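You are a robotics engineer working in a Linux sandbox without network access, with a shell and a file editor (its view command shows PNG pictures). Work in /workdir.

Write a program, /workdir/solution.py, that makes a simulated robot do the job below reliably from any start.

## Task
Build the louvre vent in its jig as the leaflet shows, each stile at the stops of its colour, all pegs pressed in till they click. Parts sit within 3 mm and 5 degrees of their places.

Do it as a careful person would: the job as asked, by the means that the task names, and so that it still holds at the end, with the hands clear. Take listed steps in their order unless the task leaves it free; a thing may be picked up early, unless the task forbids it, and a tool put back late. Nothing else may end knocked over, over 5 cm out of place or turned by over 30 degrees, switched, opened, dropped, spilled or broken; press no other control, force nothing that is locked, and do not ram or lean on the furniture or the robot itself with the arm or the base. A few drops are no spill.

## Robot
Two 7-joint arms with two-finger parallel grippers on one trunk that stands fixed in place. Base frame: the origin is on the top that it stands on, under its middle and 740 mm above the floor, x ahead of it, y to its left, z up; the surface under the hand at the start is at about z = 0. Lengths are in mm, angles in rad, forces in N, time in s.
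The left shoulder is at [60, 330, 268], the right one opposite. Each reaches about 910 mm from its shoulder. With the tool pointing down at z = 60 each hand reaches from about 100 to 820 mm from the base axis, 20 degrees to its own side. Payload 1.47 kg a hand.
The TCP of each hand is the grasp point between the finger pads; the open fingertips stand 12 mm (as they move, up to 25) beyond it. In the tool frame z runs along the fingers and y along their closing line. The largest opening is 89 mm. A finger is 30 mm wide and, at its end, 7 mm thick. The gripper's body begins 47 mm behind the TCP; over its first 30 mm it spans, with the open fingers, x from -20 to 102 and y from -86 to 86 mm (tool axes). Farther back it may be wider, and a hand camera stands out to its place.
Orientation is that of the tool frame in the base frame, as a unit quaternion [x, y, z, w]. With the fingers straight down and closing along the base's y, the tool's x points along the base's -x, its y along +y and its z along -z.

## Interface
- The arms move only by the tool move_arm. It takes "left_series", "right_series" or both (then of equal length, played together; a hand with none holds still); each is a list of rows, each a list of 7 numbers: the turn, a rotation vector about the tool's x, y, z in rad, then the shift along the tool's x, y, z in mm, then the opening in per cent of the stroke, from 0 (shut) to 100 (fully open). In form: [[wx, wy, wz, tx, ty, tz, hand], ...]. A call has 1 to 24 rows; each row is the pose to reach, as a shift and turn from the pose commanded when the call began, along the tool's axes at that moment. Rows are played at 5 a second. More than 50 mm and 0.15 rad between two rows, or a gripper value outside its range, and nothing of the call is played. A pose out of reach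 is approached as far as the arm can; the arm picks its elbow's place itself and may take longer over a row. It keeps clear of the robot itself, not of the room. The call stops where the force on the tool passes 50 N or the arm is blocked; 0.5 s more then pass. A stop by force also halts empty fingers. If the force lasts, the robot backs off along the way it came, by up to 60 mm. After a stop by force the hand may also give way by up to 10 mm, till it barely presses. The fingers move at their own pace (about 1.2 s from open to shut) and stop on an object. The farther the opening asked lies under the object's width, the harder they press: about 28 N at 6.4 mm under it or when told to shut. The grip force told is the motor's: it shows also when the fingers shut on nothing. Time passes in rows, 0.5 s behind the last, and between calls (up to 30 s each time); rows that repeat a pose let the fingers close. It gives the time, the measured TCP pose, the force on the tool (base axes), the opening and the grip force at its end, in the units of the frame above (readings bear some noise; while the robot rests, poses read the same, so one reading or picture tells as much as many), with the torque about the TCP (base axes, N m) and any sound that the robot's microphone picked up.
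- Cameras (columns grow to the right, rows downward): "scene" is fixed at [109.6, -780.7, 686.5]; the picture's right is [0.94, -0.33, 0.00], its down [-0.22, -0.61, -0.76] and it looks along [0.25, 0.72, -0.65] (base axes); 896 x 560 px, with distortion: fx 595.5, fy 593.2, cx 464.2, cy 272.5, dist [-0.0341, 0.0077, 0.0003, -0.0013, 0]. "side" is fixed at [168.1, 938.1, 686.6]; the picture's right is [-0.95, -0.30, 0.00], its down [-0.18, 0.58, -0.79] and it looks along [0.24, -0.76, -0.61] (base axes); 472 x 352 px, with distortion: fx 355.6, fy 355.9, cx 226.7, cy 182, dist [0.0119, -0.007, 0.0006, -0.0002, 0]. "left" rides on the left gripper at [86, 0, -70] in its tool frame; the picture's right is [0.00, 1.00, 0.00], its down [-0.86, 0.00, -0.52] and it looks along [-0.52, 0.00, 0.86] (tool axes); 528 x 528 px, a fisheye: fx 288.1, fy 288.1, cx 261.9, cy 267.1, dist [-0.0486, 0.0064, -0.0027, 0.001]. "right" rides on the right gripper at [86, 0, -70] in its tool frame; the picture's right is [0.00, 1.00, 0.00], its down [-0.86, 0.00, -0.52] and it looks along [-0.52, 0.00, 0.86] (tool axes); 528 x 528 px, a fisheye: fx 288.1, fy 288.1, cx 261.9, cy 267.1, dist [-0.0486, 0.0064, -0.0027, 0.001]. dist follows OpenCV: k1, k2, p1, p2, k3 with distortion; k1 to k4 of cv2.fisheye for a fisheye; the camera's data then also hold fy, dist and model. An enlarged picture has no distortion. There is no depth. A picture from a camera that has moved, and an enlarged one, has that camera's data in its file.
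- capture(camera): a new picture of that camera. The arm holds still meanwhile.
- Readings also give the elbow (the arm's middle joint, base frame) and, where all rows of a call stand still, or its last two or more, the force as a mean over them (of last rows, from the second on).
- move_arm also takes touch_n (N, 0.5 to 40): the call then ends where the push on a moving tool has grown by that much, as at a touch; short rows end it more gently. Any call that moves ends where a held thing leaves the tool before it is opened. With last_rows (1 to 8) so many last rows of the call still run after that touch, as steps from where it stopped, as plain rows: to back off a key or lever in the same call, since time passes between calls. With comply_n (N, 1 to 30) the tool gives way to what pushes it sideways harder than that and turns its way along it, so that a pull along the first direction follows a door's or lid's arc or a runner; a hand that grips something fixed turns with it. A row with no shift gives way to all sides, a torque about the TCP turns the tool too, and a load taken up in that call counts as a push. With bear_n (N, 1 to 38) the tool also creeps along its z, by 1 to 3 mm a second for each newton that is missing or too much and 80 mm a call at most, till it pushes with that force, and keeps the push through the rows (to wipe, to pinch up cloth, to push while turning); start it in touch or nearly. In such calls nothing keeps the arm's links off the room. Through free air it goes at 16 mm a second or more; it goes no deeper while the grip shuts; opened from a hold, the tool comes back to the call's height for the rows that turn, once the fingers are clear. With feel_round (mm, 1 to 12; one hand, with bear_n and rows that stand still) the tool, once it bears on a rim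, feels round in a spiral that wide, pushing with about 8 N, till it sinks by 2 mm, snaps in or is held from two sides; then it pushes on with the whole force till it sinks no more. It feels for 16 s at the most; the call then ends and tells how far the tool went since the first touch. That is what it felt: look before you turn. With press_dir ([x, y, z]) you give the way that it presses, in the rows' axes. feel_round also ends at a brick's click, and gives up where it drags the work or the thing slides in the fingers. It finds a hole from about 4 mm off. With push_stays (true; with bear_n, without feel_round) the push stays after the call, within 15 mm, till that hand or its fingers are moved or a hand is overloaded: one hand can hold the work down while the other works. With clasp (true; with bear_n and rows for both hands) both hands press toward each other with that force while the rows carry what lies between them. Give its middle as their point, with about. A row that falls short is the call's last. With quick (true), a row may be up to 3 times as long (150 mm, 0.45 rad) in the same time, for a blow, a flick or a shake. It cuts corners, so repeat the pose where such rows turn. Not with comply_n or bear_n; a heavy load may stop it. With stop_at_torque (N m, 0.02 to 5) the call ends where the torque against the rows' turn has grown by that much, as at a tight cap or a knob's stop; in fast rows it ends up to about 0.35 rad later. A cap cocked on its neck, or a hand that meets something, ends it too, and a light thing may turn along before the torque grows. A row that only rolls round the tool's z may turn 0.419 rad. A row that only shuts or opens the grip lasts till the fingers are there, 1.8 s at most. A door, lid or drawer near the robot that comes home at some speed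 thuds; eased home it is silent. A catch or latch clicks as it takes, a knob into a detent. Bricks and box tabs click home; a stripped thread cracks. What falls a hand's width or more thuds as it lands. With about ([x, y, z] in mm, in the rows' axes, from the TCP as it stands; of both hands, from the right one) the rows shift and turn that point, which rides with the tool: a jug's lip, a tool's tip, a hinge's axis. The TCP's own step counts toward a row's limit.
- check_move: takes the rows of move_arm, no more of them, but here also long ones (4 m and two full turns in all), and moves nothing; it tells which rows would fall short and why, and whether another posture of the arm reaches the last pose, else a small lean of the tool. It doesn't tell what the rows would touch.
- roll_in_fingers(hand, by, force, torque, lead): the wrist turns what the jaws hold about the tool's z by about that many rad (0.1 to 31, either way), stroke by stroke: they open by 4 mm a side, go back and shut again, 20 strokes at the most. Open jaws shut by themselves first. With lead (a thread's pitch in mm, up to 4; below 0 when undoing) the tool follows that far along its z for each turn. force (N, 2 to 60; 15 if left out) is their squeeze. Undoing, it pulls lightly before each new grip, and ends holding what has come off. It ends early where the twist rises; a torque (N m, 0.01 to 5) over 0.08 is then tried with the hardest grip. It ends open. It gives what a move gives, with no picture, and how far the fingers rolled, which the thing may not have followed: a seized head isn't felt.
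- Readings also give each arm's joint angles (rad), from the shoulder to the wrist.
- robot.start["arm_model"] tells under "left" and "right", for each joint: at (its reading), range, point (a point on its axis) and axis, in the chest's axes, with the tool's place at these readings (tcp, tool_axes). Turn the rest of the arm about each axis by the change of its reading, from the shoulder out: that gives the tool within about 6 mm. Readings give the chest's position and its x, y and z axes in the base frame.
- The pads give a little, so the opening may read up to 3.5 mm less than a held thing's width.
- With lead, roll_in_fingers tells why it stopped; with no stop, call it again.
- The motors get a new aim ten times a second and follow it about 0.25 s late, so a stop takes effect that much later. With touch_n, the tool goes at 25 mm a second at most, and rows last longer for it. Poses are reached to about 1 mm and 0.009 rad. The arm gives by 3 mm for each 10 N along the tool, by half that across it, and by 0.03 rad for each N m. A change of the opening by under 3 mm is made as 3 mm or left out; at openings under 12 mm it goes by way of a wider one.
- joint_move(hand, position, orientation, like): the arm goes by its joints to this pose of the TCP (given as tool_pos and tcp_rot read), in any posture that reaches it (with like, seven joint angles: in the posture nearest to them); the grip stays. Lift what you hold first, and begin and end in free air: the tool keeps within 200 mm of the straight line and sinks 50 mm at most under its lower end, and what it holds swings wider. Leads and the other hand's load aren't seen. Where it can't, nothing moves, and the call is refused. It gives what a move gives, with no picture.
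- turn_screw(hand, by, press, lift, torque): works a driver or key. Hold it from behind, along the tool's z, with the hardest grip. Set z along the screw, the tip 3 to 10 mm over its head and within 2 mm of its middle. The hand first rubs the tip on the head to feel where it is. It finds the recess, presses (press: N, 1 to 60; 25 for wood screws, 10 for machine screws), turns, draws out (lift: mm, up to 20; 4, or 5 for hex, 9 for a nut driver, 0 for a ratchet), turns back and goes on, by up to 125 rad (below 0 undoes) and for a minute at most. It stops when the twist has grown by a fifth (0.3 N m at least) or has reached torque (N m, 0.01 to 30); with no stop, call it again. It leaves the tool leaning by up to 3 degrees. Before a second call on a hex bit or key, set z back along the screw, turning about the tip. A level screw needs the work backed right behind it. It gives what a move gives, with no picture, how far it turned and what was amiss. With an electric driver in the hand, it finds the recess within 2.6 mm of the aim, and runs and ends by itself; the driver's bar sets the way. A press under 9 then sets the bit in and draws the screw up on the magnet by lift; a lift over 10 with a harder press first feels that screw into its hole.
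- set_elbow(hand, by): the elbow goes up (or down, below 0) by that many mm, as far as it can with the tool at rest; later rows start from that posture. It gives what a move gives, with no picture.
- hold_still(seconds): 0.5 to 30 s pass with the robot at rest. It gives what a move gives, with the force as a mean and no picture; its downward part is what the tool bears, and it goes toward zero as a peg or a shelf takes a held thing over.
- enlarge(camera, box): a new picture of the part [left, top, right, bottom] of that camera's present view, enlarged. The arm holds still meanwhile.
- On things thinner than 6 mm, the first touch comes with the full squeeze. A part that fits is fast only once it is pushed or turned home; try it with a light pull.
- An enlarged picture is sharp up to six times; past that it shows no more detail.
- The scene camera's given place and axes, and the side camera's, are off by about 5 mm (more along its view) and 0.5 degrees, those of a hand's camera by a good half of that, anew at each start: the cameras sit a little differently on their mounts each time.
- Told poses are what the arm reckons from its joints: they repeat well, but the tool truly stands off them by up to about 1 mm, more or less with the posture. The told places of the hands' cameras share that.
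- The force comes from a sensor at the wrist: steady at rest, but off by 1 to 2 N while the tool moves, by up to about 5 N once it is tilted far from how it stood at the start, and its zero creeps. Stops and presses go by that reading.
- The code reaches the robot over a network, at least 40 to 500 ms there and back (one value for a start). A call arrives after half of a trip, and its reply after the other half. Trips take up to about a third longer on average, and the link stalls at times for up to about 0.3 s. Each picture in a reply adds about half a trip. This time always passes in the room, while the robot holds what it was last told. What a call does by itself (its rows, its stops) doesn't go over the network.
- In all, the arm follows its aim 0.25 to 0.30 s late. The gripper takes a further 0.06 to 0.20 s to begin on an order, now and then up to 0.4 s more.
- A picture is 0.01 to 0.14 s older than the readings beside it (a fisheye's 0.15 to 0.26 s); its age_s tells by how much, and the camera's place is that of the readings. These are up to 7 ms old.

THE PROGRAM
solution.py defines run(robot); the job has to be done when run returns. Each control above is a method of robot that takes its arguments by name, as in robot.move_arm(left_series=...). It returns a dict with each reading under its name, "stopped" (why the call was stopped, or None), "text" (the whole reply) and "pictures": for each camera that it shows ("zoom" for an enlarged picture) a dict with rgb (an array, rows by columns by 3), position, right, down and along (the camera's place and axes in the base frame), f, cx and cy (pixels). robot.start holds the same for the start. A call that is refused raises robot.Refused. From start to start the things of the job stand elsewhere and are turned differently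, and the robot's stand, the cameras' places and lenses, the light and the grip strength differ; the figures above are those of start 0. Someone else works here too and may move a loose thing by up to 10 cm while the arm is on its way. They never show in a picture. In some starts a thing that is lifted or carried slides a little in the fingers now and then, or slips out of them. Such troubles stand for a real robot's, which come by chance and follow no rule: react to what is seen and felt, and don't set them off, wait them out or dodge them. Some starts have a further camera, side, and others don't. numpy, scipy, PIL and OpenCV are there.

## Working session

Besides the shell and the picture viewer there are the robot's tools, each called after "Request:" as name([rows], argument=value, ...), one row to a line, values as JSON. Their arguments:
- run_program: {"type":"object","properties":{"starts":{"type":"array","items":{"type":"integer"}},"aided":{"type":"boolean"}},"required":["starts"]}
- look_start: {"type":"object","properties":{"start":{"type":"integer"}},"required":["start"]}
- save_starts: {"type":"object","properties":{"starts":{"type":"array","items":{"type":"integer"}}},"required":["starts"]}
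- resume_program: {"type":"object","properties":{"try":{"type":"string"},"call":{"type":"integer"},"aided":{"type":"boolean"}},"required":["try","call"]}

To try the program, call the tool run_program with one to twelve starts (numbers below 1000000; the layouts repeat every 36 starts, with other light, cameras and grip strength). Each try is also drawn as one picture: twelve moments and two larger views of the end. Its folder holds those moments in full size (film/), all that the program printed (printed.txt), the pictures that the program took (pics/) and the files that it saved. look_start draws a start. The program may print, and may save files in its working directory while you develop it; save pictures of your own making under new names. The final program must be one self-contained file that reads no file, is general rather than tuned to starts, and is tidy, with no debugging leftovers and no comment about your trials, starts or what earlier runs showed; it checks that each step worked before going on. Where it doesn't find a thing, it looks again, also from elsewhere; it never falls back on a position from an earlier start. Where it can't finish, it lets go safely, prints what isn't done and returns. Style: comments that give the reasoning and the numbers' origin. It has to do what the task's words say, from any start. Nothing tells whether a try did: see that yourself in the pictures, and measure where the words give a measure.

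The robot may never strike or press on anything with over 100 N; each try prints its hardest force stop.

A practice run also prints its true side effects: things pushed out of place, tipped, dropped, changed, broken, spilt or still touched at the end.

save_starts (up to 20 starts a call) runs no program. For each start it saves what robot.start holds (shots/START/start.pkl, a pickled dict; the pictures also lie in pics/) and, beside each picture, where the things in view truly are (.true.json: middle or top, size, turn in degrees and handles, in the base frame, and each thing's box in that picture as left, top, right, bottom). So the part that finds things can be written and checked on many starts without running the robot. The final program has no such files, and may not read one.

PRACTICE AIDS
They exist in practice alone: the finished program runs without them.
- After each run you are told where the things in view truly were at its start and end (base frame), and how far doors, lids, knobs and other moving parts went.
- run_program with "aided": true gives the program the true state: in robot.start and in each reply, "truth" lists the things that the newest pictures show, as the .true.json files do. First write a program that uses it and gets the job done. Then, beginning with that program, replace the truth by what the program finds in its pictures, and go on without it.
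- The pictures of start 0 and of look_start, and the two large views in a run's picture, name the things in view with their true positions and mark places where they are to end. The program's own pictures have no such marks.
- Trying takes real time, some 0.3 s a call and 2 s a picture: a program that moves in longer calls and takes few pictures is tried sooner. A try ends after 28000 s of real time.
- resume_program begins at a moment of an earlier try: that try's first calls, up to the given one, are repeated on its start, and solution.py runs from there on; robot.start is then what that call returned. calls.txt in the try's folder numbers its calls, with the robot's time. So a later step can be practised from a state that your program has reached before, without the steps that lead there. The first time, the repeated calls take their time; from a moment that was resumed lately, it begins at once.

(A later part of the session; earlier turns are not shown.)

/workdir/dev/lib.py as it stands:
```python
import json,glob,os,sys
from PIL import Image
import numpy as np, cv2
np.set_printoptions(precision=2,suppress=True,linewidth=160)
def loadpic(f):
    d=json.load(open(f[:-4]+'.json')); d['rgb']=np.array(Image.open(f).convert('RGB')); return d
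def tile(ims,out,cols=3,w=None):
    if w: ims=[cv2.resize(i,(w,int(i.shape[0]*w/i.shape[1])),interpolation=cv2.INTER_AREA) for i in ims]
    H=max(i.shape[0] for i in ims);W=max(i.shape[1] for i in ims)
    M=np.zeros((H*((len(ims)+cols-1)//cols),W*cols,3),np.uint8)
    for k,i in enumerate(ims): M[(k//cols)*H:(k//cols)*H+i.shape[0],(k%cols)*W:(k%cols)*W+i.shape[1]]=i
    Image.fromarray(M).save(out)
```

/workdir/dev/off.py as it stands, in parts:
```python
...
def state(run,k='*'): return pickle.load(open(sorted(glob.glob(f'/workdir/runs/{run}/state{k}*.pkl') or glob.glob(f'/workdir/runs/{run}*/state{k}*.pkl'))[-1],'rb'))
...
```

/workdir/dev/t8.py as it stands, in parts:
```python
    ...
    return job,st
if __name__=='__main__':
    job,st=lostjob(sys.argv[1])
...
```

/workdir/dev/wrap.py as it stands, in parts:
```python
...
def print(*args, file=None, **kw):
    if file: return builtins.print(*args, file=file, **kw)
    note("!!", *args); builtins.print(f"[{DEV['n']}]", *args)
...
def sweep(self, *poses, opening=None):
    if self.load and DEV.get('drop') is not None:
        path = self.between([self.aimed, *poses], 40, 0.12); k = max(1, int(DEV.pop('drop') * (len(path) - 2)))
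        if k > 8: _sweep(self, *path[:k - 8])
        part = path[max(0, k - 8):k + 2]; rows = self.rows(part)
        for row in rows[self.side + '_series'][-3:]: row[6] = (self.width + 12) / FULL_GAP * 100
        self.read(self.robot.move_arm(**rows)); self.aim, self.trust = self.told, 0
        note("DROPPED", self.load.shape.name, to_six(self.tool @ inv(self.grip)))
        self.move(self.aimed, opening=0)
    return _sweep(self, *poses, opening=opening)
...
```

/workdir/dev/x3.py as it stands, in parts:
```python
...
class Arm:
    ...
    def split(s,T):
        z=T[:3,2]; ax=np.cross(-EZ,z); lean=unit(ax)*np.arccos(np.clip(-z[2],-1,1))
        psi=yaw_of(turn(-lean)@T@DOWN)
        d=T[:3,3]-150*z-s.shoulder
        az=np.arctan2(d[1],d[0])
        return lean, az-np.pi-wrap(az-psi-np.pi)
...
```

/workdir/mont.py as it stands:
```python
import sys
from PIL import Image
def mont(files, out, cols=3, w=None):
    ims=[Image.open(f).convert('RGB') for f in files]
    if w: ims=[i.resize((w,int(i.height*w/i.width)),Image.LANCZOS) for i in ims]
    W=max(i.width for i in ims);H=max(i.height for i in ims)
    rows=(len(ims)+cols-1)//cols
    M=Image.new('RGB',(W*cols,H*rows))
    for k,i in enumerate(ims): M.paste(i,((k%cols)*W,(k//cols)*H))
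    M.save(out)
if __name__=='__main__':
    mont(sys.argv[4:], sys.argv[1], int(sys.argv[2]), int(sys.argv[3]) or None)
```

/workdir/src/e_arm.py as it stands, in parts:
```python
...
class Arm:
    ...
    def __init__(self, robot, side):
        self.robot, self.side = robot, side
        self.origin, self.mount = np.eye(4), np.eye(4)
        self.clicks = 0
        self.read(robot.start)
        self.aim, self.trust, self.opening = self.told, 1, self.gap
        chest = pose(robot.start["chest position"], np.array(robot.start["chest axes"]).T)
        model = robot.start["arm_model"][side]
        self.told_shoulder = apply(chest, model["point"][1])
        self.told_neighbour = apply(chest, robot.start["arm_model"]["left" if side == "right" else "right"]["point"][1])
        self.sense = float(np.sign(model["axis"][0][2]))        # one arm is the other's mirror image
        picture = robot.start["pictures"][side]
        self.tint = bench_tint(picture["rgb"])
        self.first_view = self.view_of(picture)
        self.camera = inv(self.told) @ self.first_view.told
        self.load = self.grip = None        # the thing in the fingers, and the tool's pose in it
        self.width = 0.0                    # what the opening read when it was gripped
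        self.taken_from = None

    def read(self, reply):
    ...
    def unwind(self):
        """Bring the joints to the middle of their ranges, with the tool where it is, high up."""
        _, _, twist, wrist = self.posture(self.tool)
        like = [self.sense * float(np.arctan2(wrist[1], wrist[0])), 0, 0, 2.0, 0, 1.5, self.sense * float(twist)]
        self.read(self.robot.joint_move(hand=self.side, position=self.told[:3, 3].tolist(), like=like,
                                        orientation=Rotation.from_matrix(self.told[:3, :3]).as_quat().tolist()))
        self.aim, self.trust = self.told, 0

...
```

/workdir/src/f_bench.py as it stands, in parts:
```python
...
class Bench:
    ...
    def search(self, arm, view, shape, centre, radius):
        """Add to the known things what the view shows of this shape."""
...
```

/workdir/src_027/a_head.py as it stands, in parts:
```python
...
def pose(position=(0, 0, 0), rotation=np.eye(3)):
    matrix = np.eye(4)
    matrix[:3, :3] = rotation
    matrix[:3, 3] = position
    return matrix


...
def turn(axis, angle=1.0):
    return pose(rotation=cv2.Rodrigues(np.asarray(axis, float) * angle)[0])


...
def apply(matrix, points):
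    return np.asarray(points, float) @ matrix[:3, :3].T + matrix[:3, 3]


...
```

```bash
cd /workdir; cat src/c_vision.py; python3 dev/mont.py /tmp/m.png 2 750 runs/030_start42/o0298_held.jpg runs/030_start44/o0302_held.jpg 2>/dev/null || python3 mont.py /tmp/m.png 2 750 runs/030_start42/o0298_held.jpg runs/030_start44/o0302_held.jpg
```

```text
# ---------------------------------------------------------------------------------------------
# Measuring: a shape's edges are drawn into a picture and pulled onto the edges seen there
# ---------------------------------------------------------------------------------------------

class View:
    """A picture from a hand camera, with the camera's pose put right by its calibration."""

    def __init__(self, picture, world, mount, blockers, tint):
        self.rgb = np.asarray(picture["rgb"], np.float32)
        # Edges are sought in a log-like scale, so that they count alike in light and in shade.
        self.log = np.log(self.rgb + 25)
        axes = np.array([picture["right"], picture["down"], picture["along"]], float).T
        left, _, right = np.linalg.svd(axes)
        self.told = pose(picture["position"], left @ right)
        self.frame = world @ self.told @ mount
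        self.focal = np.array([picture["f"], picture.get("fy") or picture["f"]], float)
        self.centre = np.array([picture["cx"], picture["cy"]], float)
        self.fisheye = picture["dist"] if picture.get("model") == "fisheye" else None
        self.blockers, self.tint = list(blockers), tint

    @property
    def eye(self):
        return self.frame[:3, 3]

    def bend(self, angle):
        return angle * np.polyval([*self.fisheye[::-1], 1], angle ** 2)

    def project(self, local):
        """Pixels of points given in the camera's own frame."""
        if self.fisheye is None:
            plane = local[..., :2] / np.maximum(local[..., 2:], 1e-3)
        else:
            off = np.maximum(np.hypot(local[..., 0], local[..., 1]), 1e-9)
            angle = np.minimum(np.arctan2(off, local[..., 2]), 1.5)
            plane = local[..., :2] * (self.bend(angle) / off)[..., None]
        return plane * self.focal + self.centre

    def pixels(self, points):
        return self.project(apply(inv(self.frame), points))

    def inside(self, pixels, margin=3):
        height, width = self.rgb.shape[:2]
        within = ((pixels >= margin) & (pixels < (width - margin, height - margin))).all(-1)
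        if self.fisheye is not None:
            within &= np.linalg.norm((pixels - self.centre) / self.focal, axis=-1) < FISHEYE_RIM
        return within

    def sees(self, points):
        """Which points lie in the picture and are not behind the robot's own hand."""
        return self.inside(self.pixels(points)) & ~hidden(points, self.eye, self.blockers)

    def brightness(self, points):
        return self.sample(self.rgb, self.pixels(points)).mean(-1)

    def sample(self, image, pixels):
        grid = pixels.reshape(len(pixels), -1, 2).astype(np.float32)
        values = cv2.remap(image, grid, None, cv2.INTER_LINEAR, borderMode=cv2.BORDER_REPLICATE)
        return values.reshape(*pixels.shape[:-1], -1)


def hidden(points, eye, boxes):
    """Which points have one of the boxes (pose, half sizes) between them and the eye."""
    behind = np.zeros(points.shape[:-1], bool)
    for box, half in boxes:
        start, end = apply(inv(box), points), apply(inv(box), eye)
        way = end - start
        way[np.abs(way) < 1e-9] = 1e-9
        low, high = (-half - start) / way, (half - start) / way
        enter, leave = np.minimum(low, high).max(-1), np.maximum(low, high).min(-1)
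        behind |= (enter < leave) & (leave > 0) & (enter < 1)
    return behind


def edge_candidates(view, pixels, tangents, reach):
    """For each pixel, the three strongest edges across its tangent: offsets and strengths."""
    normals = tangents[:, ::-1] * (1, -1)
    across = np.arange(-np.ceil(reach) - 3, np.ceil(reach) + 3.1, 0.5)
    grid = (pixels[:, None, None] + across[None, :, None, None] * normals[:, None, None]
            + np.arange(-2, 2.1)[None, None, :, None] * tangents[:, None, None])
    profile = view.sample(view.log, grid).mean(2)
    slope = np.linalg.norm(ndimage.gaussian_filter1d(profile, 1.6, axis=1, order=1), axis=2) * 2
    before, here, after = slope[:, 4:-6], slope[:, 5:-5], slope[:, 6:-4]
    peaks = np.where((here >= before) & (here > after), here, 0)
    offsets = across[5:-5] + 0.25 * (before - after) / np.minimum(before - 2 * here + after, -1e-9)
    best = np.argsort(-peaks, axis=1)[:, :3]
    peaks = np.take_along_axis(peaks, best, 1)
    offsets = np.where(peaks > 0, np.take_along_axis(offsets, best, 1), 0)
    # Wood grain and noise stay under 0.02 a pixel; true edges mostly reach 0.06 and more.
    return normals, offsets, peaks ** 2 / (peaks ** 2 + 0.04 ** 2)


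def drawn_edges(view, shape, place, others):
    """The shape's edge points that the view shows: the points, their pixels and tangents."""
    points, tangents = shape.edges(apply(inv(place), view.eye))
    world = apply(place, points)
    pixels = view.pixels(world)
    along = view.pixels(apply(place, points + 0.1 * tangents)) - pixels
    scale = view.focal[0] / np.linalg.norm(world - view.eye, axis=1)
    keep = (view.sees(world) & ~hidden(world, view.eye, others)
            & (np.linalg.norm(along, axis=1) > 0.03 * scale))
    return points[keep], pixels[keep], unit(along[keep]), scale[keep], np.abs(tangents[keep] @ shape.axis) > 0.9


def edge_marks(view, pixels, tangents, width):
    """How well an edge shows within about width pixels of each pixel, 0 to 1."""
    if not len(pixels):
        return np.zeros(0)
    _, offsets, strengths = edge_candidates(view, pixels, tangents, 2.5 * width.max())
    return (strengths * np.exp(-0.5 * (offsets / width[:, None]) ** 2)).max(1)


def share_of(marks, lengthwise):
    """A bar that has slid along itself still has its long edges, so its cross edges count as much."""
    groups = [group for group in (marks[lengthwise], marks[~lengthwise]) if len(group) > 5]
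    return np.mean([group.mean() for group in groups]) if groups else 0.0


def overshoot(view, shape, place, others):
    """1 where a face that should be plain is cut by a step: the thing ends short of its drawing."""
    pairs = apply(place, shape.plain)
    shown = (view.sees(pairs) & ~hidden(pairs, view.eye, [*others, *shape.solids(place, -0.25)])).all(1)
    if not shown.any():
        return 0.0
    ends = view.sample(view.log, view.pixels(pairs[shown])).mean(-1)
    return np.clip((np.abs(ends[:, 0] - ends[:, 1]).max() - 0.2) / 0.2, 0, 1)


def fit(views, shape, guess, spread, reach=3.0, others=()):
    """Pose of a shape, and the share of its visible edges that were found (0 to 1).

    spread is how far the pose may be off the guess (three turns and three shifts in the shape's
    axes), reach how far from the drawn edges to look (mm). The pull narrows round by round, so
    that a strong edge nearby draws the shape in at first, but does not bias the result.
    """
    spread = np.maximum(np.asarray(spread, float), 1e-6)
    steps = np.array([1e-4] * 3 + [1e-2] * 3)
    six = np.zeros(6)
    for narrow in (1.0, 0.5, 0.2, 0.0):
        found, lengthwise = [], []
        for view in views:
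            points, pixels, tangents, scale, along = drawn_edges(view, shape, guess @ from_six(six), others)
            if len(points):
                lengthwise.append(along)
                width = np.maximum(0.6 * reach * narrow * scale, 0.9)
                normals, offsets, strengths = edge_candidates(view, pixels, tangents, 2.5 * width.max())
                levels = (pixels * normals).sum(1)[:, None] + offsets
                found.append((view, points, normals, levels, strengths, width[:, None]))
        if sum(len(entry[1]) for entry in found) < 12:
            return guess, 0.0
        for _ in range(5):
            matrix, vector, marks = np.diag(spread ** -2.0), -six / spread ** 2, []
            places = [guess @ from_six(six + step) for step in (0 * six, *np.diag(steps))]
            for view, points, normals, levels, strengths, width in found:
                back = inv(view.frame)
                drawn = np.array([(view.project(apply(back @ place, points)) * normals).sum(1)
                                  for place in places])
                slopes = (drawn[1:] - drawn[0]).T / steps
                misses = levels - drawn[0][:, None]
                pulls = strengths * np.exp(-0.5 * (misses / width) ** 2)
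                miss = np.take_along_axis(misses, pulls.argmax(1)[:, None], 1)[:, 0]
                weight = pulls.max(1) / width[:, 0] ** 2
                matrix += slopes.T @ (slopes * weight[:, None])
                vector += slopes.T @ (miss * weight)
                marks.append(pulls.max(1))
            six = six + np.linalg.solve(matrix, vector)
    place, share = guess @ from_six(six), share_of(np.concatenate(marks), np.concatenate(lengthwise))
    return place, share * (1 - 0.4 * np.mean([overshoot(view, shape, place, others) for view in views]))


def best_fit(views, shape, guesses, spread, reach, others=(), enough=0.8):
    """The best fit from several guesses. The earlier ones are likelier, so a later one has to be
    clearly better, and is not even tried once a fit is good enough."""
    best = None
    for guess in guesses:
        result = fit(views, shape, guess, spread, reach, others)
        if best is None or result[1] > best[1] + 0.03:
            best = result
        if best[1] > enough:
            break
    return best
```

View /tmp/m.png

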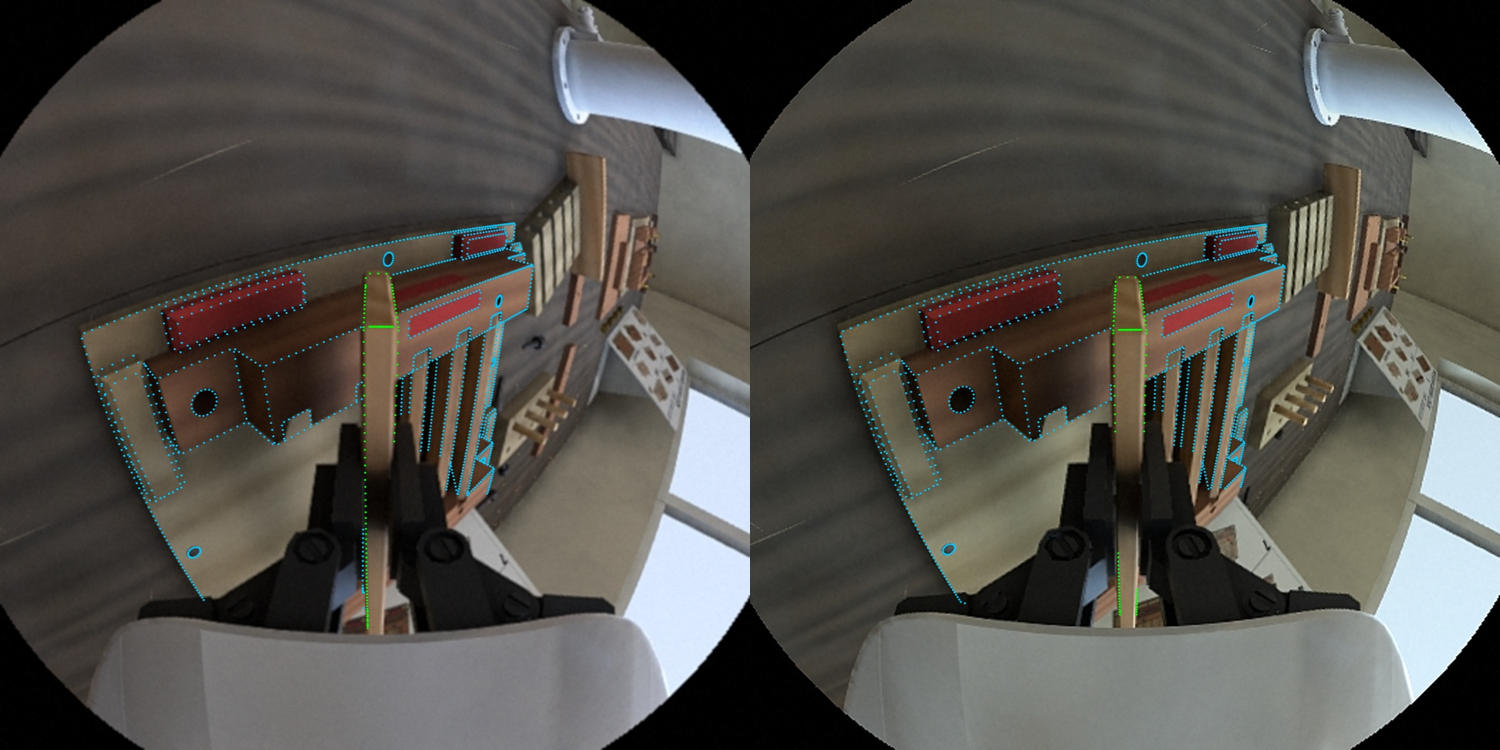

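```bash
cd /workdir; cat > dev/h1.py <<'EOF'
import sys,glob,re,numpy as np,collections
def nums(t): return [float(x) for x in re.findall(r'-?\d+\.?\d*(?:e-?\d+)?',t.replace('float64',''))]
for pat in sys.argv[1:]:
    R=collections.defaultdict(list)
    for d in sorted(glob.glob(f'/workdir/runs/{pat}')):
        for l in open(d+'/notes.txt'):
            l=l[l.index(']')+1:].strip()
            if l.startswith('take'): g=nums(l)
            if l.startswith('confirm'): shape=re.match(r'confirm (.*) (left|right)',l)[1]
            if l.startswith('held'): h=nums(l)
            if l.startswith('true-est held'):
                e=np.linalg.norm(nums(l)); back=-g[3]*np.sign(abs(g[0])-90) if abs(g[0])>170 or abs(g[1])>170 else 999
                R[shape,round(g[6]),round(back) if shape=='slat' else 0].append((round(e,1),round(np.linalg.norm(h[4:]),1)))
    print(pat)
    for k,v in sorted(R.items()): print(' ',k,len(v),'median',np.median([e for e,_ in v]),[(float(a),float(b)) for a,b in v if a>2.5])
EOF
python3 dev/h1.py '018_*' '027_*' '030_*'; diff <(grep -A16 "^def bar_grips" src_027/g_steps.py) <(grep -A16 "^def bar_grips" src/g_steps.py); diff src_027/c_vision.py src/c_vision.py
```

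```text
018_*
  ('blue stile', 32, 0) 7 median 1.6 []
  ('button peg', 16, 0) 9 median 2.1 [(2.6, 1.4), (2.7, 0.8), (3.1, 2.5)]
  ('corner peg', 10, 0) 6 median 2.35 [(2.7, 1.7), (4.7, 3.5), (4.0, 2.6)]
  ('cover bead', 32, 0) 4 median 1.2 []
  ('rail', 30, 0) 4 median 1.9 []
  ('red stile', 32, 0) 7 median 0.9 []
  ('slat', 8, -34) 1 median 6.3 [(6.3, 3.8)]
  ('slat', 8, -28) 2 median 1.1 []
  ('slat', 8, -8) 1 median 6.7 [(6.7, 6.4)]
  ('slat', 8, 12) 25 median 1.3 []
  ('slat', 8, 32) 1 median 5.5 [(5.5, 3.0)]
  ('slat', 8, 999) 1 median 1.0 []
  ('slat', 44, 999) 5 median 1.7 []
027_*
  ('blue stile', 32, 0) 10 median 1.65 []
  ('button peg', 16, 0) 2 median 2.3 []
  ('corner peg', 10, 0) 16 median 1.9 [(2.6, 1.2), (3.6, 2.1), (3.0, 1.8)]
  ('cover bead', 32, 0) 6 median 1.2999999999999998 []
  ('rail', 30, 0) 30 median 1.3 [(3.4, 9.0), (3.1, 6.2)]
  ('red stile', 32, 0) 11 median 1.4 []
  ('slat', 8, 12) 39 median 1.5 [(2.6, 1.4), (2.6, 1.3), (8.0, 3.4)]
  ('slat', 8, 32) 1 median 2.0 []
  ('slat', 44, 999) 7 median 1.3 []
030_*
  ('blue stile', 32, 0) 12 median 1.25 []
  ('button peg', 16, 0) 11 median 1.3 []
  ('corner peg', 10, 0) 30 median 2.05 [(3.4, 1.7), (4.3, 2.1), (4.3, 3.1), (3.6, 2.8), (3.8, 2.0), (3.4, 2.1), (4.3, 4.3), (2.6, 1.5)]
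  ('cover bead', 32, 0) 20 median 1.4 []
  ('rail', 30, 0) 20 median 1.5 [(2.6, 0.8)]
  ('red stile', 32, 0) 12 median 1.4 []
  ('slat', 8, -28) 15 median 2.6 [(2.6, 2.9), (5.8, 4.1), (6.8, 5.1), (7.5, 5.9), (2.8, 1.5), (7.5, 6.6), (7.7, 5.7), (8.0, 4.7)]
  ('slat', 8, -8) 5 median 1.8 [(3.1, 3.4), (5.2, 6.8)]
  ('slat', 8, 6) 2 median 1.5 []
  ('slat', 8, 12) 34 median 1.1 [(3.8, 1.8), (12.8, 11.5), (3.3, 1.2)]
  ('slat', 8, 32) 1 median 0.9 []
  ('slat', 8, 46) 3 median 8.5 [(7.2, 8.5), (8.5, 1.4), (8.7, 0.4)]
  ('slat', 8, 52) 1 median 5.2 [(5.2, 7.5)]
  ('slat', 44, 999) 22 median 1.25 [(3.5, 7.8)]
1,12c1,11
< def bar_grips(thing):
<     """From above and across a long part: by its middle, or off it and leaning where room is short."""
<     shape, top, back = thing.shape, np.eye(4), 0
<     # Its width between the pads, the fingertips' level in it, the play round it when they open,
<     # and how far from its middle it can be held.
<     width, level, play, furthest = {RED_STILE: (32, 18, 14, 60), BLUE_STILE: (32, 18, 14, 60), RAIL: (30, 27, 14, 45),
<                                     BEAD: (32, 1.8, 14, 75), SLAT: (8, 2, 8.5, 40)}[shape]
<     if on_side(thing.place):
<         top = pose(shape.middle) @ turn(EX, -np.sign(thing.place[2, 1]) * np.pi / 2)
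<         width, level, play = (44, -2.4, 12) if shape is SLAT else (40, width / 2 - 9, 14)
<     elif shape is SLAT:
<         back = 12       # so that the camera looks along its top edge, not at its end face
---
> def bar_grips(shape, face, depths=(1,)):
>     """Onto one face of a long part and across it: by its middle, or off it and leaning where room
>     is short. depths are shares of the depth that the fingertips should have below that face."""
>     top = pose(shape.middle, np.array([EX, np.cross(face, EX), face]).T)
>     _, width, height = np.ptp(apply(inv(top), shape.body(1e4)), axis=0)
>     # That depth, the play round the part when the fingers open, and how far from its middle it can be held.
>     depth, play, furthest = {RED_STILE: (22, 14, 60), BLUE_STILE: (22, 14, 60), RAIL: (13, 14, 45),
>                              BEAD: (10.2, 14, 75), SLAT: (20, 8.5, 40)}[shape]
>     if face[2] < 0.5:       # so little that the lower finger clears the bench when the part is tipped
>         depth, play, furthest = (6.4, 12, 66) if shape is SLAT and face[1] else (9, 14, furthest)
>     back = 12 * (width < 10)        # so that the camera looks along a slat's top edge, not at its end face
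14,15c13,14
<     for along, lean, spare in itertools.product(np.linspace(-furthest, furthest, 5), (0, -0.25, 0.25), (play, 5)):
<         cost = abs(along) / 30 + abs(lean) * 8 + 3 * (spare < play)
---
>     for along, lean, spare, share in itertools.product(np.linspace(-furthest, furthest, 5), (0, -0.25, 0.25), (play, 5), depths):
>         cost = abs(along) / 30 + abs(lean) * 8 + 3 * (spare < play) + 6 * (1 - share)
17c16,17
<                   for tool in fingers_at((along, 0, level), 0, lean, width)]
---
>                   for tool in fingers_at((along, 0, height / 2 - share * depth), 0, lean, width)]
>     return grips
104a105,128
> def edge_marks(view, pixels, tangents, width):
>     """How well an edge shows within about width pixels of each pixel, 0 to 1."""
>     if not len(pixels):
>         return np.zeros(0)
>     _, offsets, strengths = edge_candidates(view, pixels, tangents, 2.5 * width.max())
>     return (strengths * np.exp(-0.5 * (offsets / width[:, None]) ** 2)).max(1)
> 
> 
> def share_of(marks, lengthwise):
>     """A bar that has slid along itself still has its long edges, so its cross edges count as much."""
>     groups = [group for group in (marks[lengthwise], marks[~lengthwise]) if len(group) > 5]
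>     return np.mean([group.mean() for group in groups]) if groups else 0.0
> 
> 
> def overshoot(view, shape, place, others):
>     """1 where a face that should be plain is cut by a step: the thing ends short of its drawing."""
>     pairs = apply(place, shape.plain)
>     shown = (view.sees(pairs) & ~hidden(pairs, view.eye, [*others, *shape.solids(place, -0.25)])).all(1)
>     if not shown.any():
>         return 0.0
>     ends = view.sample(view.log, view.pixels(pairs[shown])).mean(-1)
>     return np.clip((np.abs(ends[:, 0] - ends[:, 1]).max() - 0.2) / 0.2, 0, 1)
> 
> 
143,146c167,168
<     # A bar that has slid along itself still has its long edges, so its cross edges count as much.
<     marks, lengthwise = np.concatenate(marks), np.concatenate(lengthwise)
<     groups = [group for group in (marks[lengthwise], marks[~lengthwise]) if len(group) > 5]
<     return guess @ from_six(six), np.mean([group.mean() for group in groups])
---
>     place, share = guess @ from_six(six), share_of(np.concatenate(marks), np.concatenate(lengthwise))
>     return place, share * (1 - 0.4 * np.mean([overshoot(view, shape, place, others) for view in views]))
```

```bash
cd /workdir; cat > dev/h2.py <<'EOF'
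# true slide of held thin slats, in tool-like axes (x along jig x, y through, z out of the groove)
import sys,glob,re,numpy as np,collections
def nums(t): return [float(x) for x in re.findall(r'-?\d+\.?\d*(?:e-?\d+)?',t.replace('float64',''))]
out=[]
for pat in sys.argv[1:]:
    for d in sorted(glob.glob(f'/workdir/runs/{pat}')):
        for l in open(d+'/notes.txt'):
            n=l[:l.index(']')+1]; l=l[l.index(']')+1:].strip()
            if l.startswith('take'): g=nums(l); first=True
            if l.startswith('confirm'): shape=re.match(r'confirm (.*) (left|right)',l)[1]
            if l.startswith('held'): h=nums(l)
            if l.startswith('sight'): s=nums(l)
            if l.startswith('true-est held') and shape=='slat' and g[6]==8 and first:
                first=False; e=np.array(nums(l))+s[4:]; z=(-e[1]+e[2])*0.707; 
                out.append((d.split('/')[-1],n,g[3],round(h[6]+z,1),round(h[4],1),round(e[0],1),round(h[6],1)))
z=np.array([o[3] for o in out]); print(len(z),np.median(z),np.percentile(z,[10,25,75,90]))
for o in out:
    if abs(o[3]-np.median(z))>2.5 or abs(o[4])>3 or abs(o[5])>2.5: print(o)
EOF
python3 dev/h2.py '018_*' '027_*' '030_*' | sed 's/np.float64//g'
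```

```text
130 0.4 [-1.34 -0.3   1.2   1.8 ]
('018_start1', '[312]', -32.0, (-4.9), -2.9, (0.9), 0.8)
('018_start5', '[267]', 8.0, (-8.8), 4.2, (-5.5), -4.8)
('018_start6', '[329]', 34.5, (-3.9), -3.7, (-4.4), 0.0)
('027_start3', '[654]', 12.0, (-3.1), -0.0, (-1.1), -1.3)
('027_start6', '[309]', -12.0, (-4.9), 2.7, (-7.0), -1.9)
('027_start9', '[197]', 12.0, (-3.7), 0.0, (0.0), -1.7)
('030_start38', '[181]', -12.0, (-6.2), -0.0, (-1.0), -1.7)
('030_start38', '[533]', -45.5, (-3.3), -7.8, (-8.0), -3.1)
('030_start38', '[854]', 52.0, (-6.2), -5.4, (-4.8), -5.0)
('030_start39', '[287]', -8.0, (1.8), -5.9, (-4.9), 3.4)
('030_start39', '[374]', -28.0, (1.6), 1.9, (-3.3), -3.6)
('030_start41', '[354]', 28.0, (4.9), 0.3, (-1.4), 5.1)
('030_start41', '[509]', 28.0, (3.9), 1.1, (0.4), 2.1)
('030_start41', '[555]', 28.0, (2.7), -3.4, (-3.7), -3.6)
('030_start42', '[298]', 28.0, (1.6), -2.6, (-2.9), -5.0)
('030_start43', '[253]', 28.0, (3.0), -0.1, (1.0), 3.4)
('030_start44', '[210]', 8.0, (6.3), 1.2, (-1.1), 4.5)
('030_start44', '[256]', 28.0, (1.2), -1.5, (-2.9), 0.1)
('030_start44', '[302]', 28.0, (0.5), -3.0, (-5.0), -5.8)
('030_start44', '[409]', 28.0, (2.5), -3.8, (-5.8), -4.2)
('030_start45', '[270]', 12.0, (-4.7), -0.3, (0.0), -1.2)
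('030_start46', '[318]', -12.0, (-2.6), -0.0, (-0.5), -0.1)
('030_start47', '[404]', 8.0, (7.0), 0.5, (-1.0), 5.2)
('030_start47', '[437]', 28.0, (4.6), -2.1, (1.8), -4.2)
```

```bash
cd /workdir; g(){ awk -v a=$2 -v b=$3 '$1>=a && $1<=b' runs/030_start$1/log.txt | grep -v "capture\|enlarge\|check_move" | sed -E "s/\{'(left|right)_series': //; s/move_arm //; s/ [0-9.]+s / /" | cut -c1-200; }; f(){ awk -v a=$2 -v b=$3 '{n=substr($1,2)+0} n>=a && n<=b' runs/030_start$1/notes.txt | grep -v "cand\|fallen \|true-est" | cut -c1-130 | sed 's/np.float64//g'; echo; }; f 45 660 711;  g 45 690 711; grep -h -B1 "forearm" runs/030_start4[034]/log.txt | grep -v "^--" | sed -E "s/\{'(left|right)_series': //; s/move_arm //; s/ [0-9.]+s / /"| cut -c1-150 | awk 'NR<=2 || NR==15 || NR==16 || NR==31|| NR==32'; grep -h "stopped in" runs/030_start42/log.txt | grep -v "push on\|touch" | cut -c1-330
```

```text
[660] confirm cover bead left 0.90 <[0.2 0.1 0. ] [-0.1  0.2  0.2]>
[668] held 0.87 <[ 0.2  0.  -0.1] [ 0.5 -0.2 -0. ]>
[668] sight 0.77 <[-0.4 -0.1 -0.1] [-0.3 -0.3  0.6]>
[670] in <[-0.   0.1 -0.1] [ 0.4  0.2 -0.5]> [-0.5  0.2  1.5]
[675] sight 0.73 <[ 0.  -0.2 -0. ] [-0.1  0.1  0.5]>
[675] inspect cover bead 0.88 <[ 0.1  0.4 -0.1] [-0.3 -0.3 -1.1]> 1.82
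[675] ===== 23 button peg 1250s
[677] take <[120.   -0.1 134. ] [-21.7   0.   28. ]> ((16.0), (26.0), 1.2)
[681] confirm button peg left 0.74 <[0.1 0.8 0. ] [-0.9  0.6 -2. ]>
[683] confirm button peg left 0.77 <[-0.  -0.1  0. ] [ 0.6 -0.2 -0.6]>
[700] take <[  0.1 145.8  -0. ] [-19.9   0.   45.1]> ((16.0), (26.0), (1.4940734060233036))
[704] confirm button peg right 0.67 <[ 0.3  1.4 -0.1] [1.1 0.8 1.6]>
[706] confirm button peg right 0.67 <[-0.1  0.4 -0. ] [-1.3  0.2  0.3]>
[710] !! button peg: the right hand was stopped on its way: stopped in row 13 (right hand): the arm was blocked (forearm on someth

690 left 8, 'touch_n': 5} 905.8 [ 323.2 -233.    30.5] [0.  0.2 0.4] 15.6 [ 0.77  0.75  0.41  1.66 -0.32  0.71 -0.46] stopped in row 8 (left hand): the force on the tool changed by as much as was aske
691 left 1} 906.8 [ 323.1 -233.    30.3] [0.  0.3 0.1] 22.9 [ 0.77  0.75  0.41  1.66 -0.32  0.71 -0.46] None {'left_mean force': [0.01, 0.35, 0.09], 'right_mean force': [0.22, -0.14, 0.33]}
692 left 3} 908.0 [ 323.9 -230.2   55.1] [0.  0.3 0. ] 22.9 [ 0.75  0.7   0.43  1.67 -0.3   0.76 -0.47] None
694 left 10} 911.1 [295.2  49.4 184.5] [-0.1  0.6 -0.1] 22.9 [ 0.46 -0.36  0.36  2.52  0.24  0.93 -0.17] None
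695 left 5} 912.6 [276.9 223.  230.4] [-0.3  0.4  0.1] 22.9 [ 0.24 -0.86  0.14  2.71  0.16  1.29  0.02] None
696 left 4} 914.2 [263.1 362.8 268.3] [-0.2  0.4  0.1] 22.9 [-0.07 -0.99 -0.08  2.66 -0.04  1.48  0.09] None
697 left 3} 915.6 [252.2 468.2 295.2] [0.  0.2 0. ] 22.9 [-0.27 -0.88 -0.24  2.52 -0.17  1.5   0.13] None
698 left 4} 917.1 [238.  607.8 331.4] [-0.1  0.3  0. ] 22.9 [-0.42 -0.57 -0.43  2.21 -0.23  1.46  0.24] None
702 right 24} 923.1 [ 306.6 -305.9   88.2] [ 0.  -0.1  0.3] 26.0 [ 0.36 -0.23 -0.99  2.86  0.81  1.05 -2.62] None
703 right 2} 924.1 [ 307.1 -306.    67.4] [ 0.1 -0.1  0.3] 26.0 [ 0.43 -0.06 -1.04  2.83  0.95  1.1  -2.77] None
705 right 4, 'touch_n': 6} 929.4 [ 317.4 -252.8   26.6] [-0.1 -0.1  0.7] 26.0 [ 0.55  0.24 -0.89  2.82  1.38  1.2  -2.99] stopped in row 4 (right hand): the force on the tool changed by as much as was
707 right 1} 931.0 [ 317.3 -252.9   26.6] [-0.2 -0.2  0.8] 16.1 [ 0.55  0.24 -0.89  2.82  1.38  1.2  -2.99] None {'left_mean force': [-0.16, 0.16, -0.04], 'right_mean force': [-0.18, -0.28, 0.81]}
708 right 3} 932.2 [ 317.3 -253.    61.7] [ 0.  -0.1  0.3] 16.1 [ 0.57 -0.06 -0.96  2.88  1.18  1.02 -2.79] None
710 right 15} 939.6 [ 241.3 -204.    55.6] [ 0.2 -0.4  0.3] 16.1 [ 0.79 -1.09 -1.83  3.16 -0.92  0.67 -0.69] stopped in row 13 (right hand): the arm was blocked (forearm on something outside); the com
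711 right 2} 940.4 [ 239.  -204.6   55.9] [ 0.1 -0.3  0.6] 16.1 [ 0.78 -1.1  -1.81  3.17 -0.94  0.69 -0.68] stopped in row 2 (right hand): the arm was blocked (forearm on something outside); the comma
1608 set_elbow right {'hand': 'right', 'by': 250} 2203.7 [ 223.1 -174.9   77.5] [-0.6  0.  -0.1] 15.8 [ 1.   -1.12 -1.4   3.16 -0.81  0.77  0.07] None
1609 right 3} 2205.6 [ 219.6 -172.8   78. ] [-0.7  0.1 -0.2] 15.8 [ 1.   -1.13 -1.4   3.17 -0.81  0.77  0.07] stopped in row 2 (right hand): the arm w
1626 right 2} 2231.7 [ 306.4 -241.3   85.1] [-0.8 -0.1 -0.2] 15.8 [ 0.9  -1.2  -1.6   2.99 -0.84  0.77 -0.79] stopped in row 2 (right hand): the arm w
1628 check_move right 21} every row is in reach
843 right 2} 1280.2 [ 212.3 -159.3   97. ] [-0.2  0.   0.5] 16.0 [ 1.02 -1.26 -1.38  3.16 -0.79  0.87 -0.04] stopped in row 2 (right hand): the arm wa
845 check_move right 21} every row is in reach
362 move_arm right {'right_series': 1} 1.5s 518.8 [ 224.2 -246.3   91.3] [-0.5  0.4  0. ] 55.9 [ 0.95 -1.13 -0.98  3.06 -0.67  1.15 -1.58] stopped in row 1 (right hand): the arm was blocked (forearm on something outside); the commanded pose is now the measured one {'the right forearm leant on something, up to 65 N': '', 'hardest
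365 move_arm right {'right_series': 6} 1.5s 521.5 [ 220.9 -242.7  113.8] [-0.6  0.2  0. ] 88.8 [ 0.92 -1.18 -0.84  3.05 -0.56  1.22 -1.62] stopped in row 3 (right hand): the arm was blocked (forearm on something outside); the commanded pose is now the measured one {'the right forearm leant on something, up to 93 N': '', 'hardest
380 move_arm right {'right_series': 1} 1.6s 570.1 [ 193.8 -185.6   95.4] [-0.4  0.   0.2] 55.9 [ 1.7  -1.27 -1.03  3.   -0.95  1.39  2.35] stopped in row 1 (right hand): the arm was blocked (upper arm on something outside); the commanded pose is now the measured one {'the right upper arm leant on something, up to 155 N': '', 'ha
382 move_arm right {'right_series': 4} 1.6s 572.5 [ 202.7 -191.2  115.3] [-2.7  0.2  0.3] 55.9 [ 1.68 -1.3  -0.97  2.96 -0.89  1.45  2.31] stopped in row 3 (right hand): the arm was blocked (upper arm on something outside); the commanded pose is now the measured one {'the right upper arm leant on something, up to 472 N': '', 'ha
626 move_arm left {'left_series': 10, 'bear_n': 22, 'comply_n': 1} 7.8s 936.4 [ 274.9 -101.5   94.2] [ 0.2 -0.7  0.3] 0.0 [ 0.58  0.27  0.54  2.17 -0.2   0.75  0.21] stopped in row 7 (left hand): the force on the tool passed its limit at 50 N (the readings are from after the stop); the commanded pose is now the measured one {'le
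```

View /workdir/runs/030_start45/film.png

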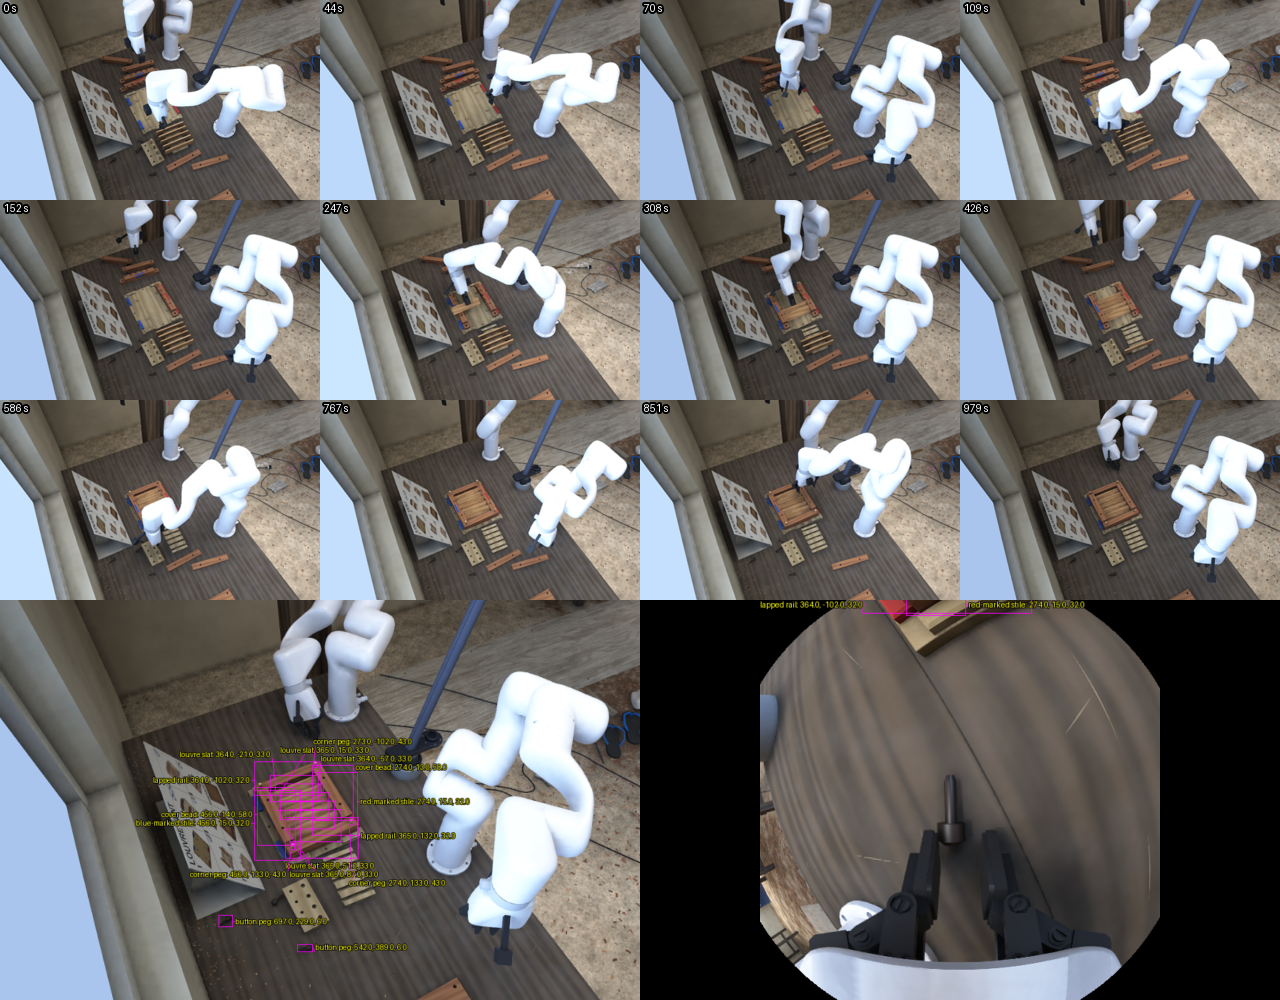

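```bash
cd /workdir; cat > dev/k1.py <<'EOF'
from off import *
np.set_printoptions(precision=2,suppress=True,linewidth=200)
def model(run):
    st=state(run); s=st['start']; return s['arm_model'],pose(s['chest position'],np.array(s['chest axes']).T)
def fk(m,chest,q):
    T=chest.copy(); pts=[]; axes=[]
    for at,p,a,x in zip(m['at'],m['point'],m['axis'],q):
        pts.append(apply(T,p)); axes.append(T[:3,:3]@a)
        T=T@pose(p)@turn(a,x-at)@pose(-np.array(p))
    return np.array(pts),np.array(axes),T@pose(m['tcp'],np.array(m['tool_axes']).T)
def nums(t): return [float(x) for x in re.findall(r'-?\d+\.?\d*(?:e-?\d+)?',t)]
def calls(d):
    for l in open(d+'/log.txt'):
        w=l.split(); b=re.findall(r'\[[-\d\.e +]*\]',l[l.index('s ',l.index('}')):]) if '}' in l and 'REFUSED' not in l else []
        if w[1] in('move_arm','set_elbow','joint_move') and len(b)>=3: yield int(w[0]),w[1],w[2],np.array(nums(b[0])),np.array(nums(b[2])),l
if __name__=='__main__':
    M,chest=model('030_start45'); print({k:np.array(v) for k,v in M['right'].items()})
    for d in sorted(glob.glob('/workdir/runs/0[123]*')):
        if not os.path.exists(d+'/log.txt') or 'something outside' not in open(d+'/log.txt').read(): continue
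        M,chest=model(os.path.basename(d)); k=0
        for n,name,side,p,q,l in calls(d):
            if 'something outside' in l and k<3:
                k+=1; pts,ax,T=fk(M[side],chest,q); w=apply(T,(0,0,-220))-pts[1]
                print(os.path.basename(d),n,side,'elbow',pts[3].round(),'j5',pts[4].round(),'wrist',(w+pts[1]).round(),'out',np.hypot(*w[:2]).round(),'z',T[:3,2],re.search(r'\((\w+ ?\w*) on some',l)[1])
EOF
cd dev; python3 k1.py
```

```text
{'at': array([ 0.86, -0.29, -0.2 ,  1.99, -0.06,  1.43, -2.46]), 'range': array([[-3.05,  3.05],
       [-2.02,  2.06],
       [-3.05,  3.05],
       [-0.05,  3.16],
       [-3.05,  3.05],
       [-1.66,  3.11],
       [-3.05,  3.05]]), 'point': array([[  60. , -330. ,    0. ],
       [  60. , -330. ,    0. ],
       [   5.5, -393.9,  280.8],
       [  45.5, -363.1,  295.5],
       [ 320. , -146.2,  325. ],
       [ 320. , -146.2,  325. ],
       [ 379.1,  -98.3,  228. ]]), 'axis': array([[ 0.  ,  0.  ,  1.  ],
       [-0.76,  0.65,  0.  ],
       [-0.19, -0.22,  0.96],
       [-0.62,  0.78,  0.06],
       [ 0.77,  0.62, -0.14],
       [-0.63,  0.78,  0.  ],
       [-0.  ,  0.  , -1.  ]]), 'slides': array([False, False, False, False, False, False, False]), 'tcp': array([379. , -98.3,  78.2]), 'tool_axes': array([[-1.,  0.,  0.],
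       [ 0.,  1.,  0.],
       [-0.,  0., -1.]])}Traceback (most recent call last):
  File "/workdir/dev/k1.py", line 21, in <module>
    for n,name,side,p,q,l in calls(d):
                             ~~~~~^^^
  File "/workdir/dev/k1.py", line 14, in calls
    w=l.split(); b=re.findall(r'\[[-\d\.e +]*\]',l[l.index('s ',l.index('}')):]) if '}' in l and 'REFUSED' not in l else []
                                                   ~~~~~~~^^^^^^^^^^^^^^^^^^^
ValueError: substring not found
```

```bash
cd /workdir; python3 mont.py /tmp/m.png 3 520 shots/{0,4,9,11,13,17}/pics/*scene.png
```

```text
(no output)
```

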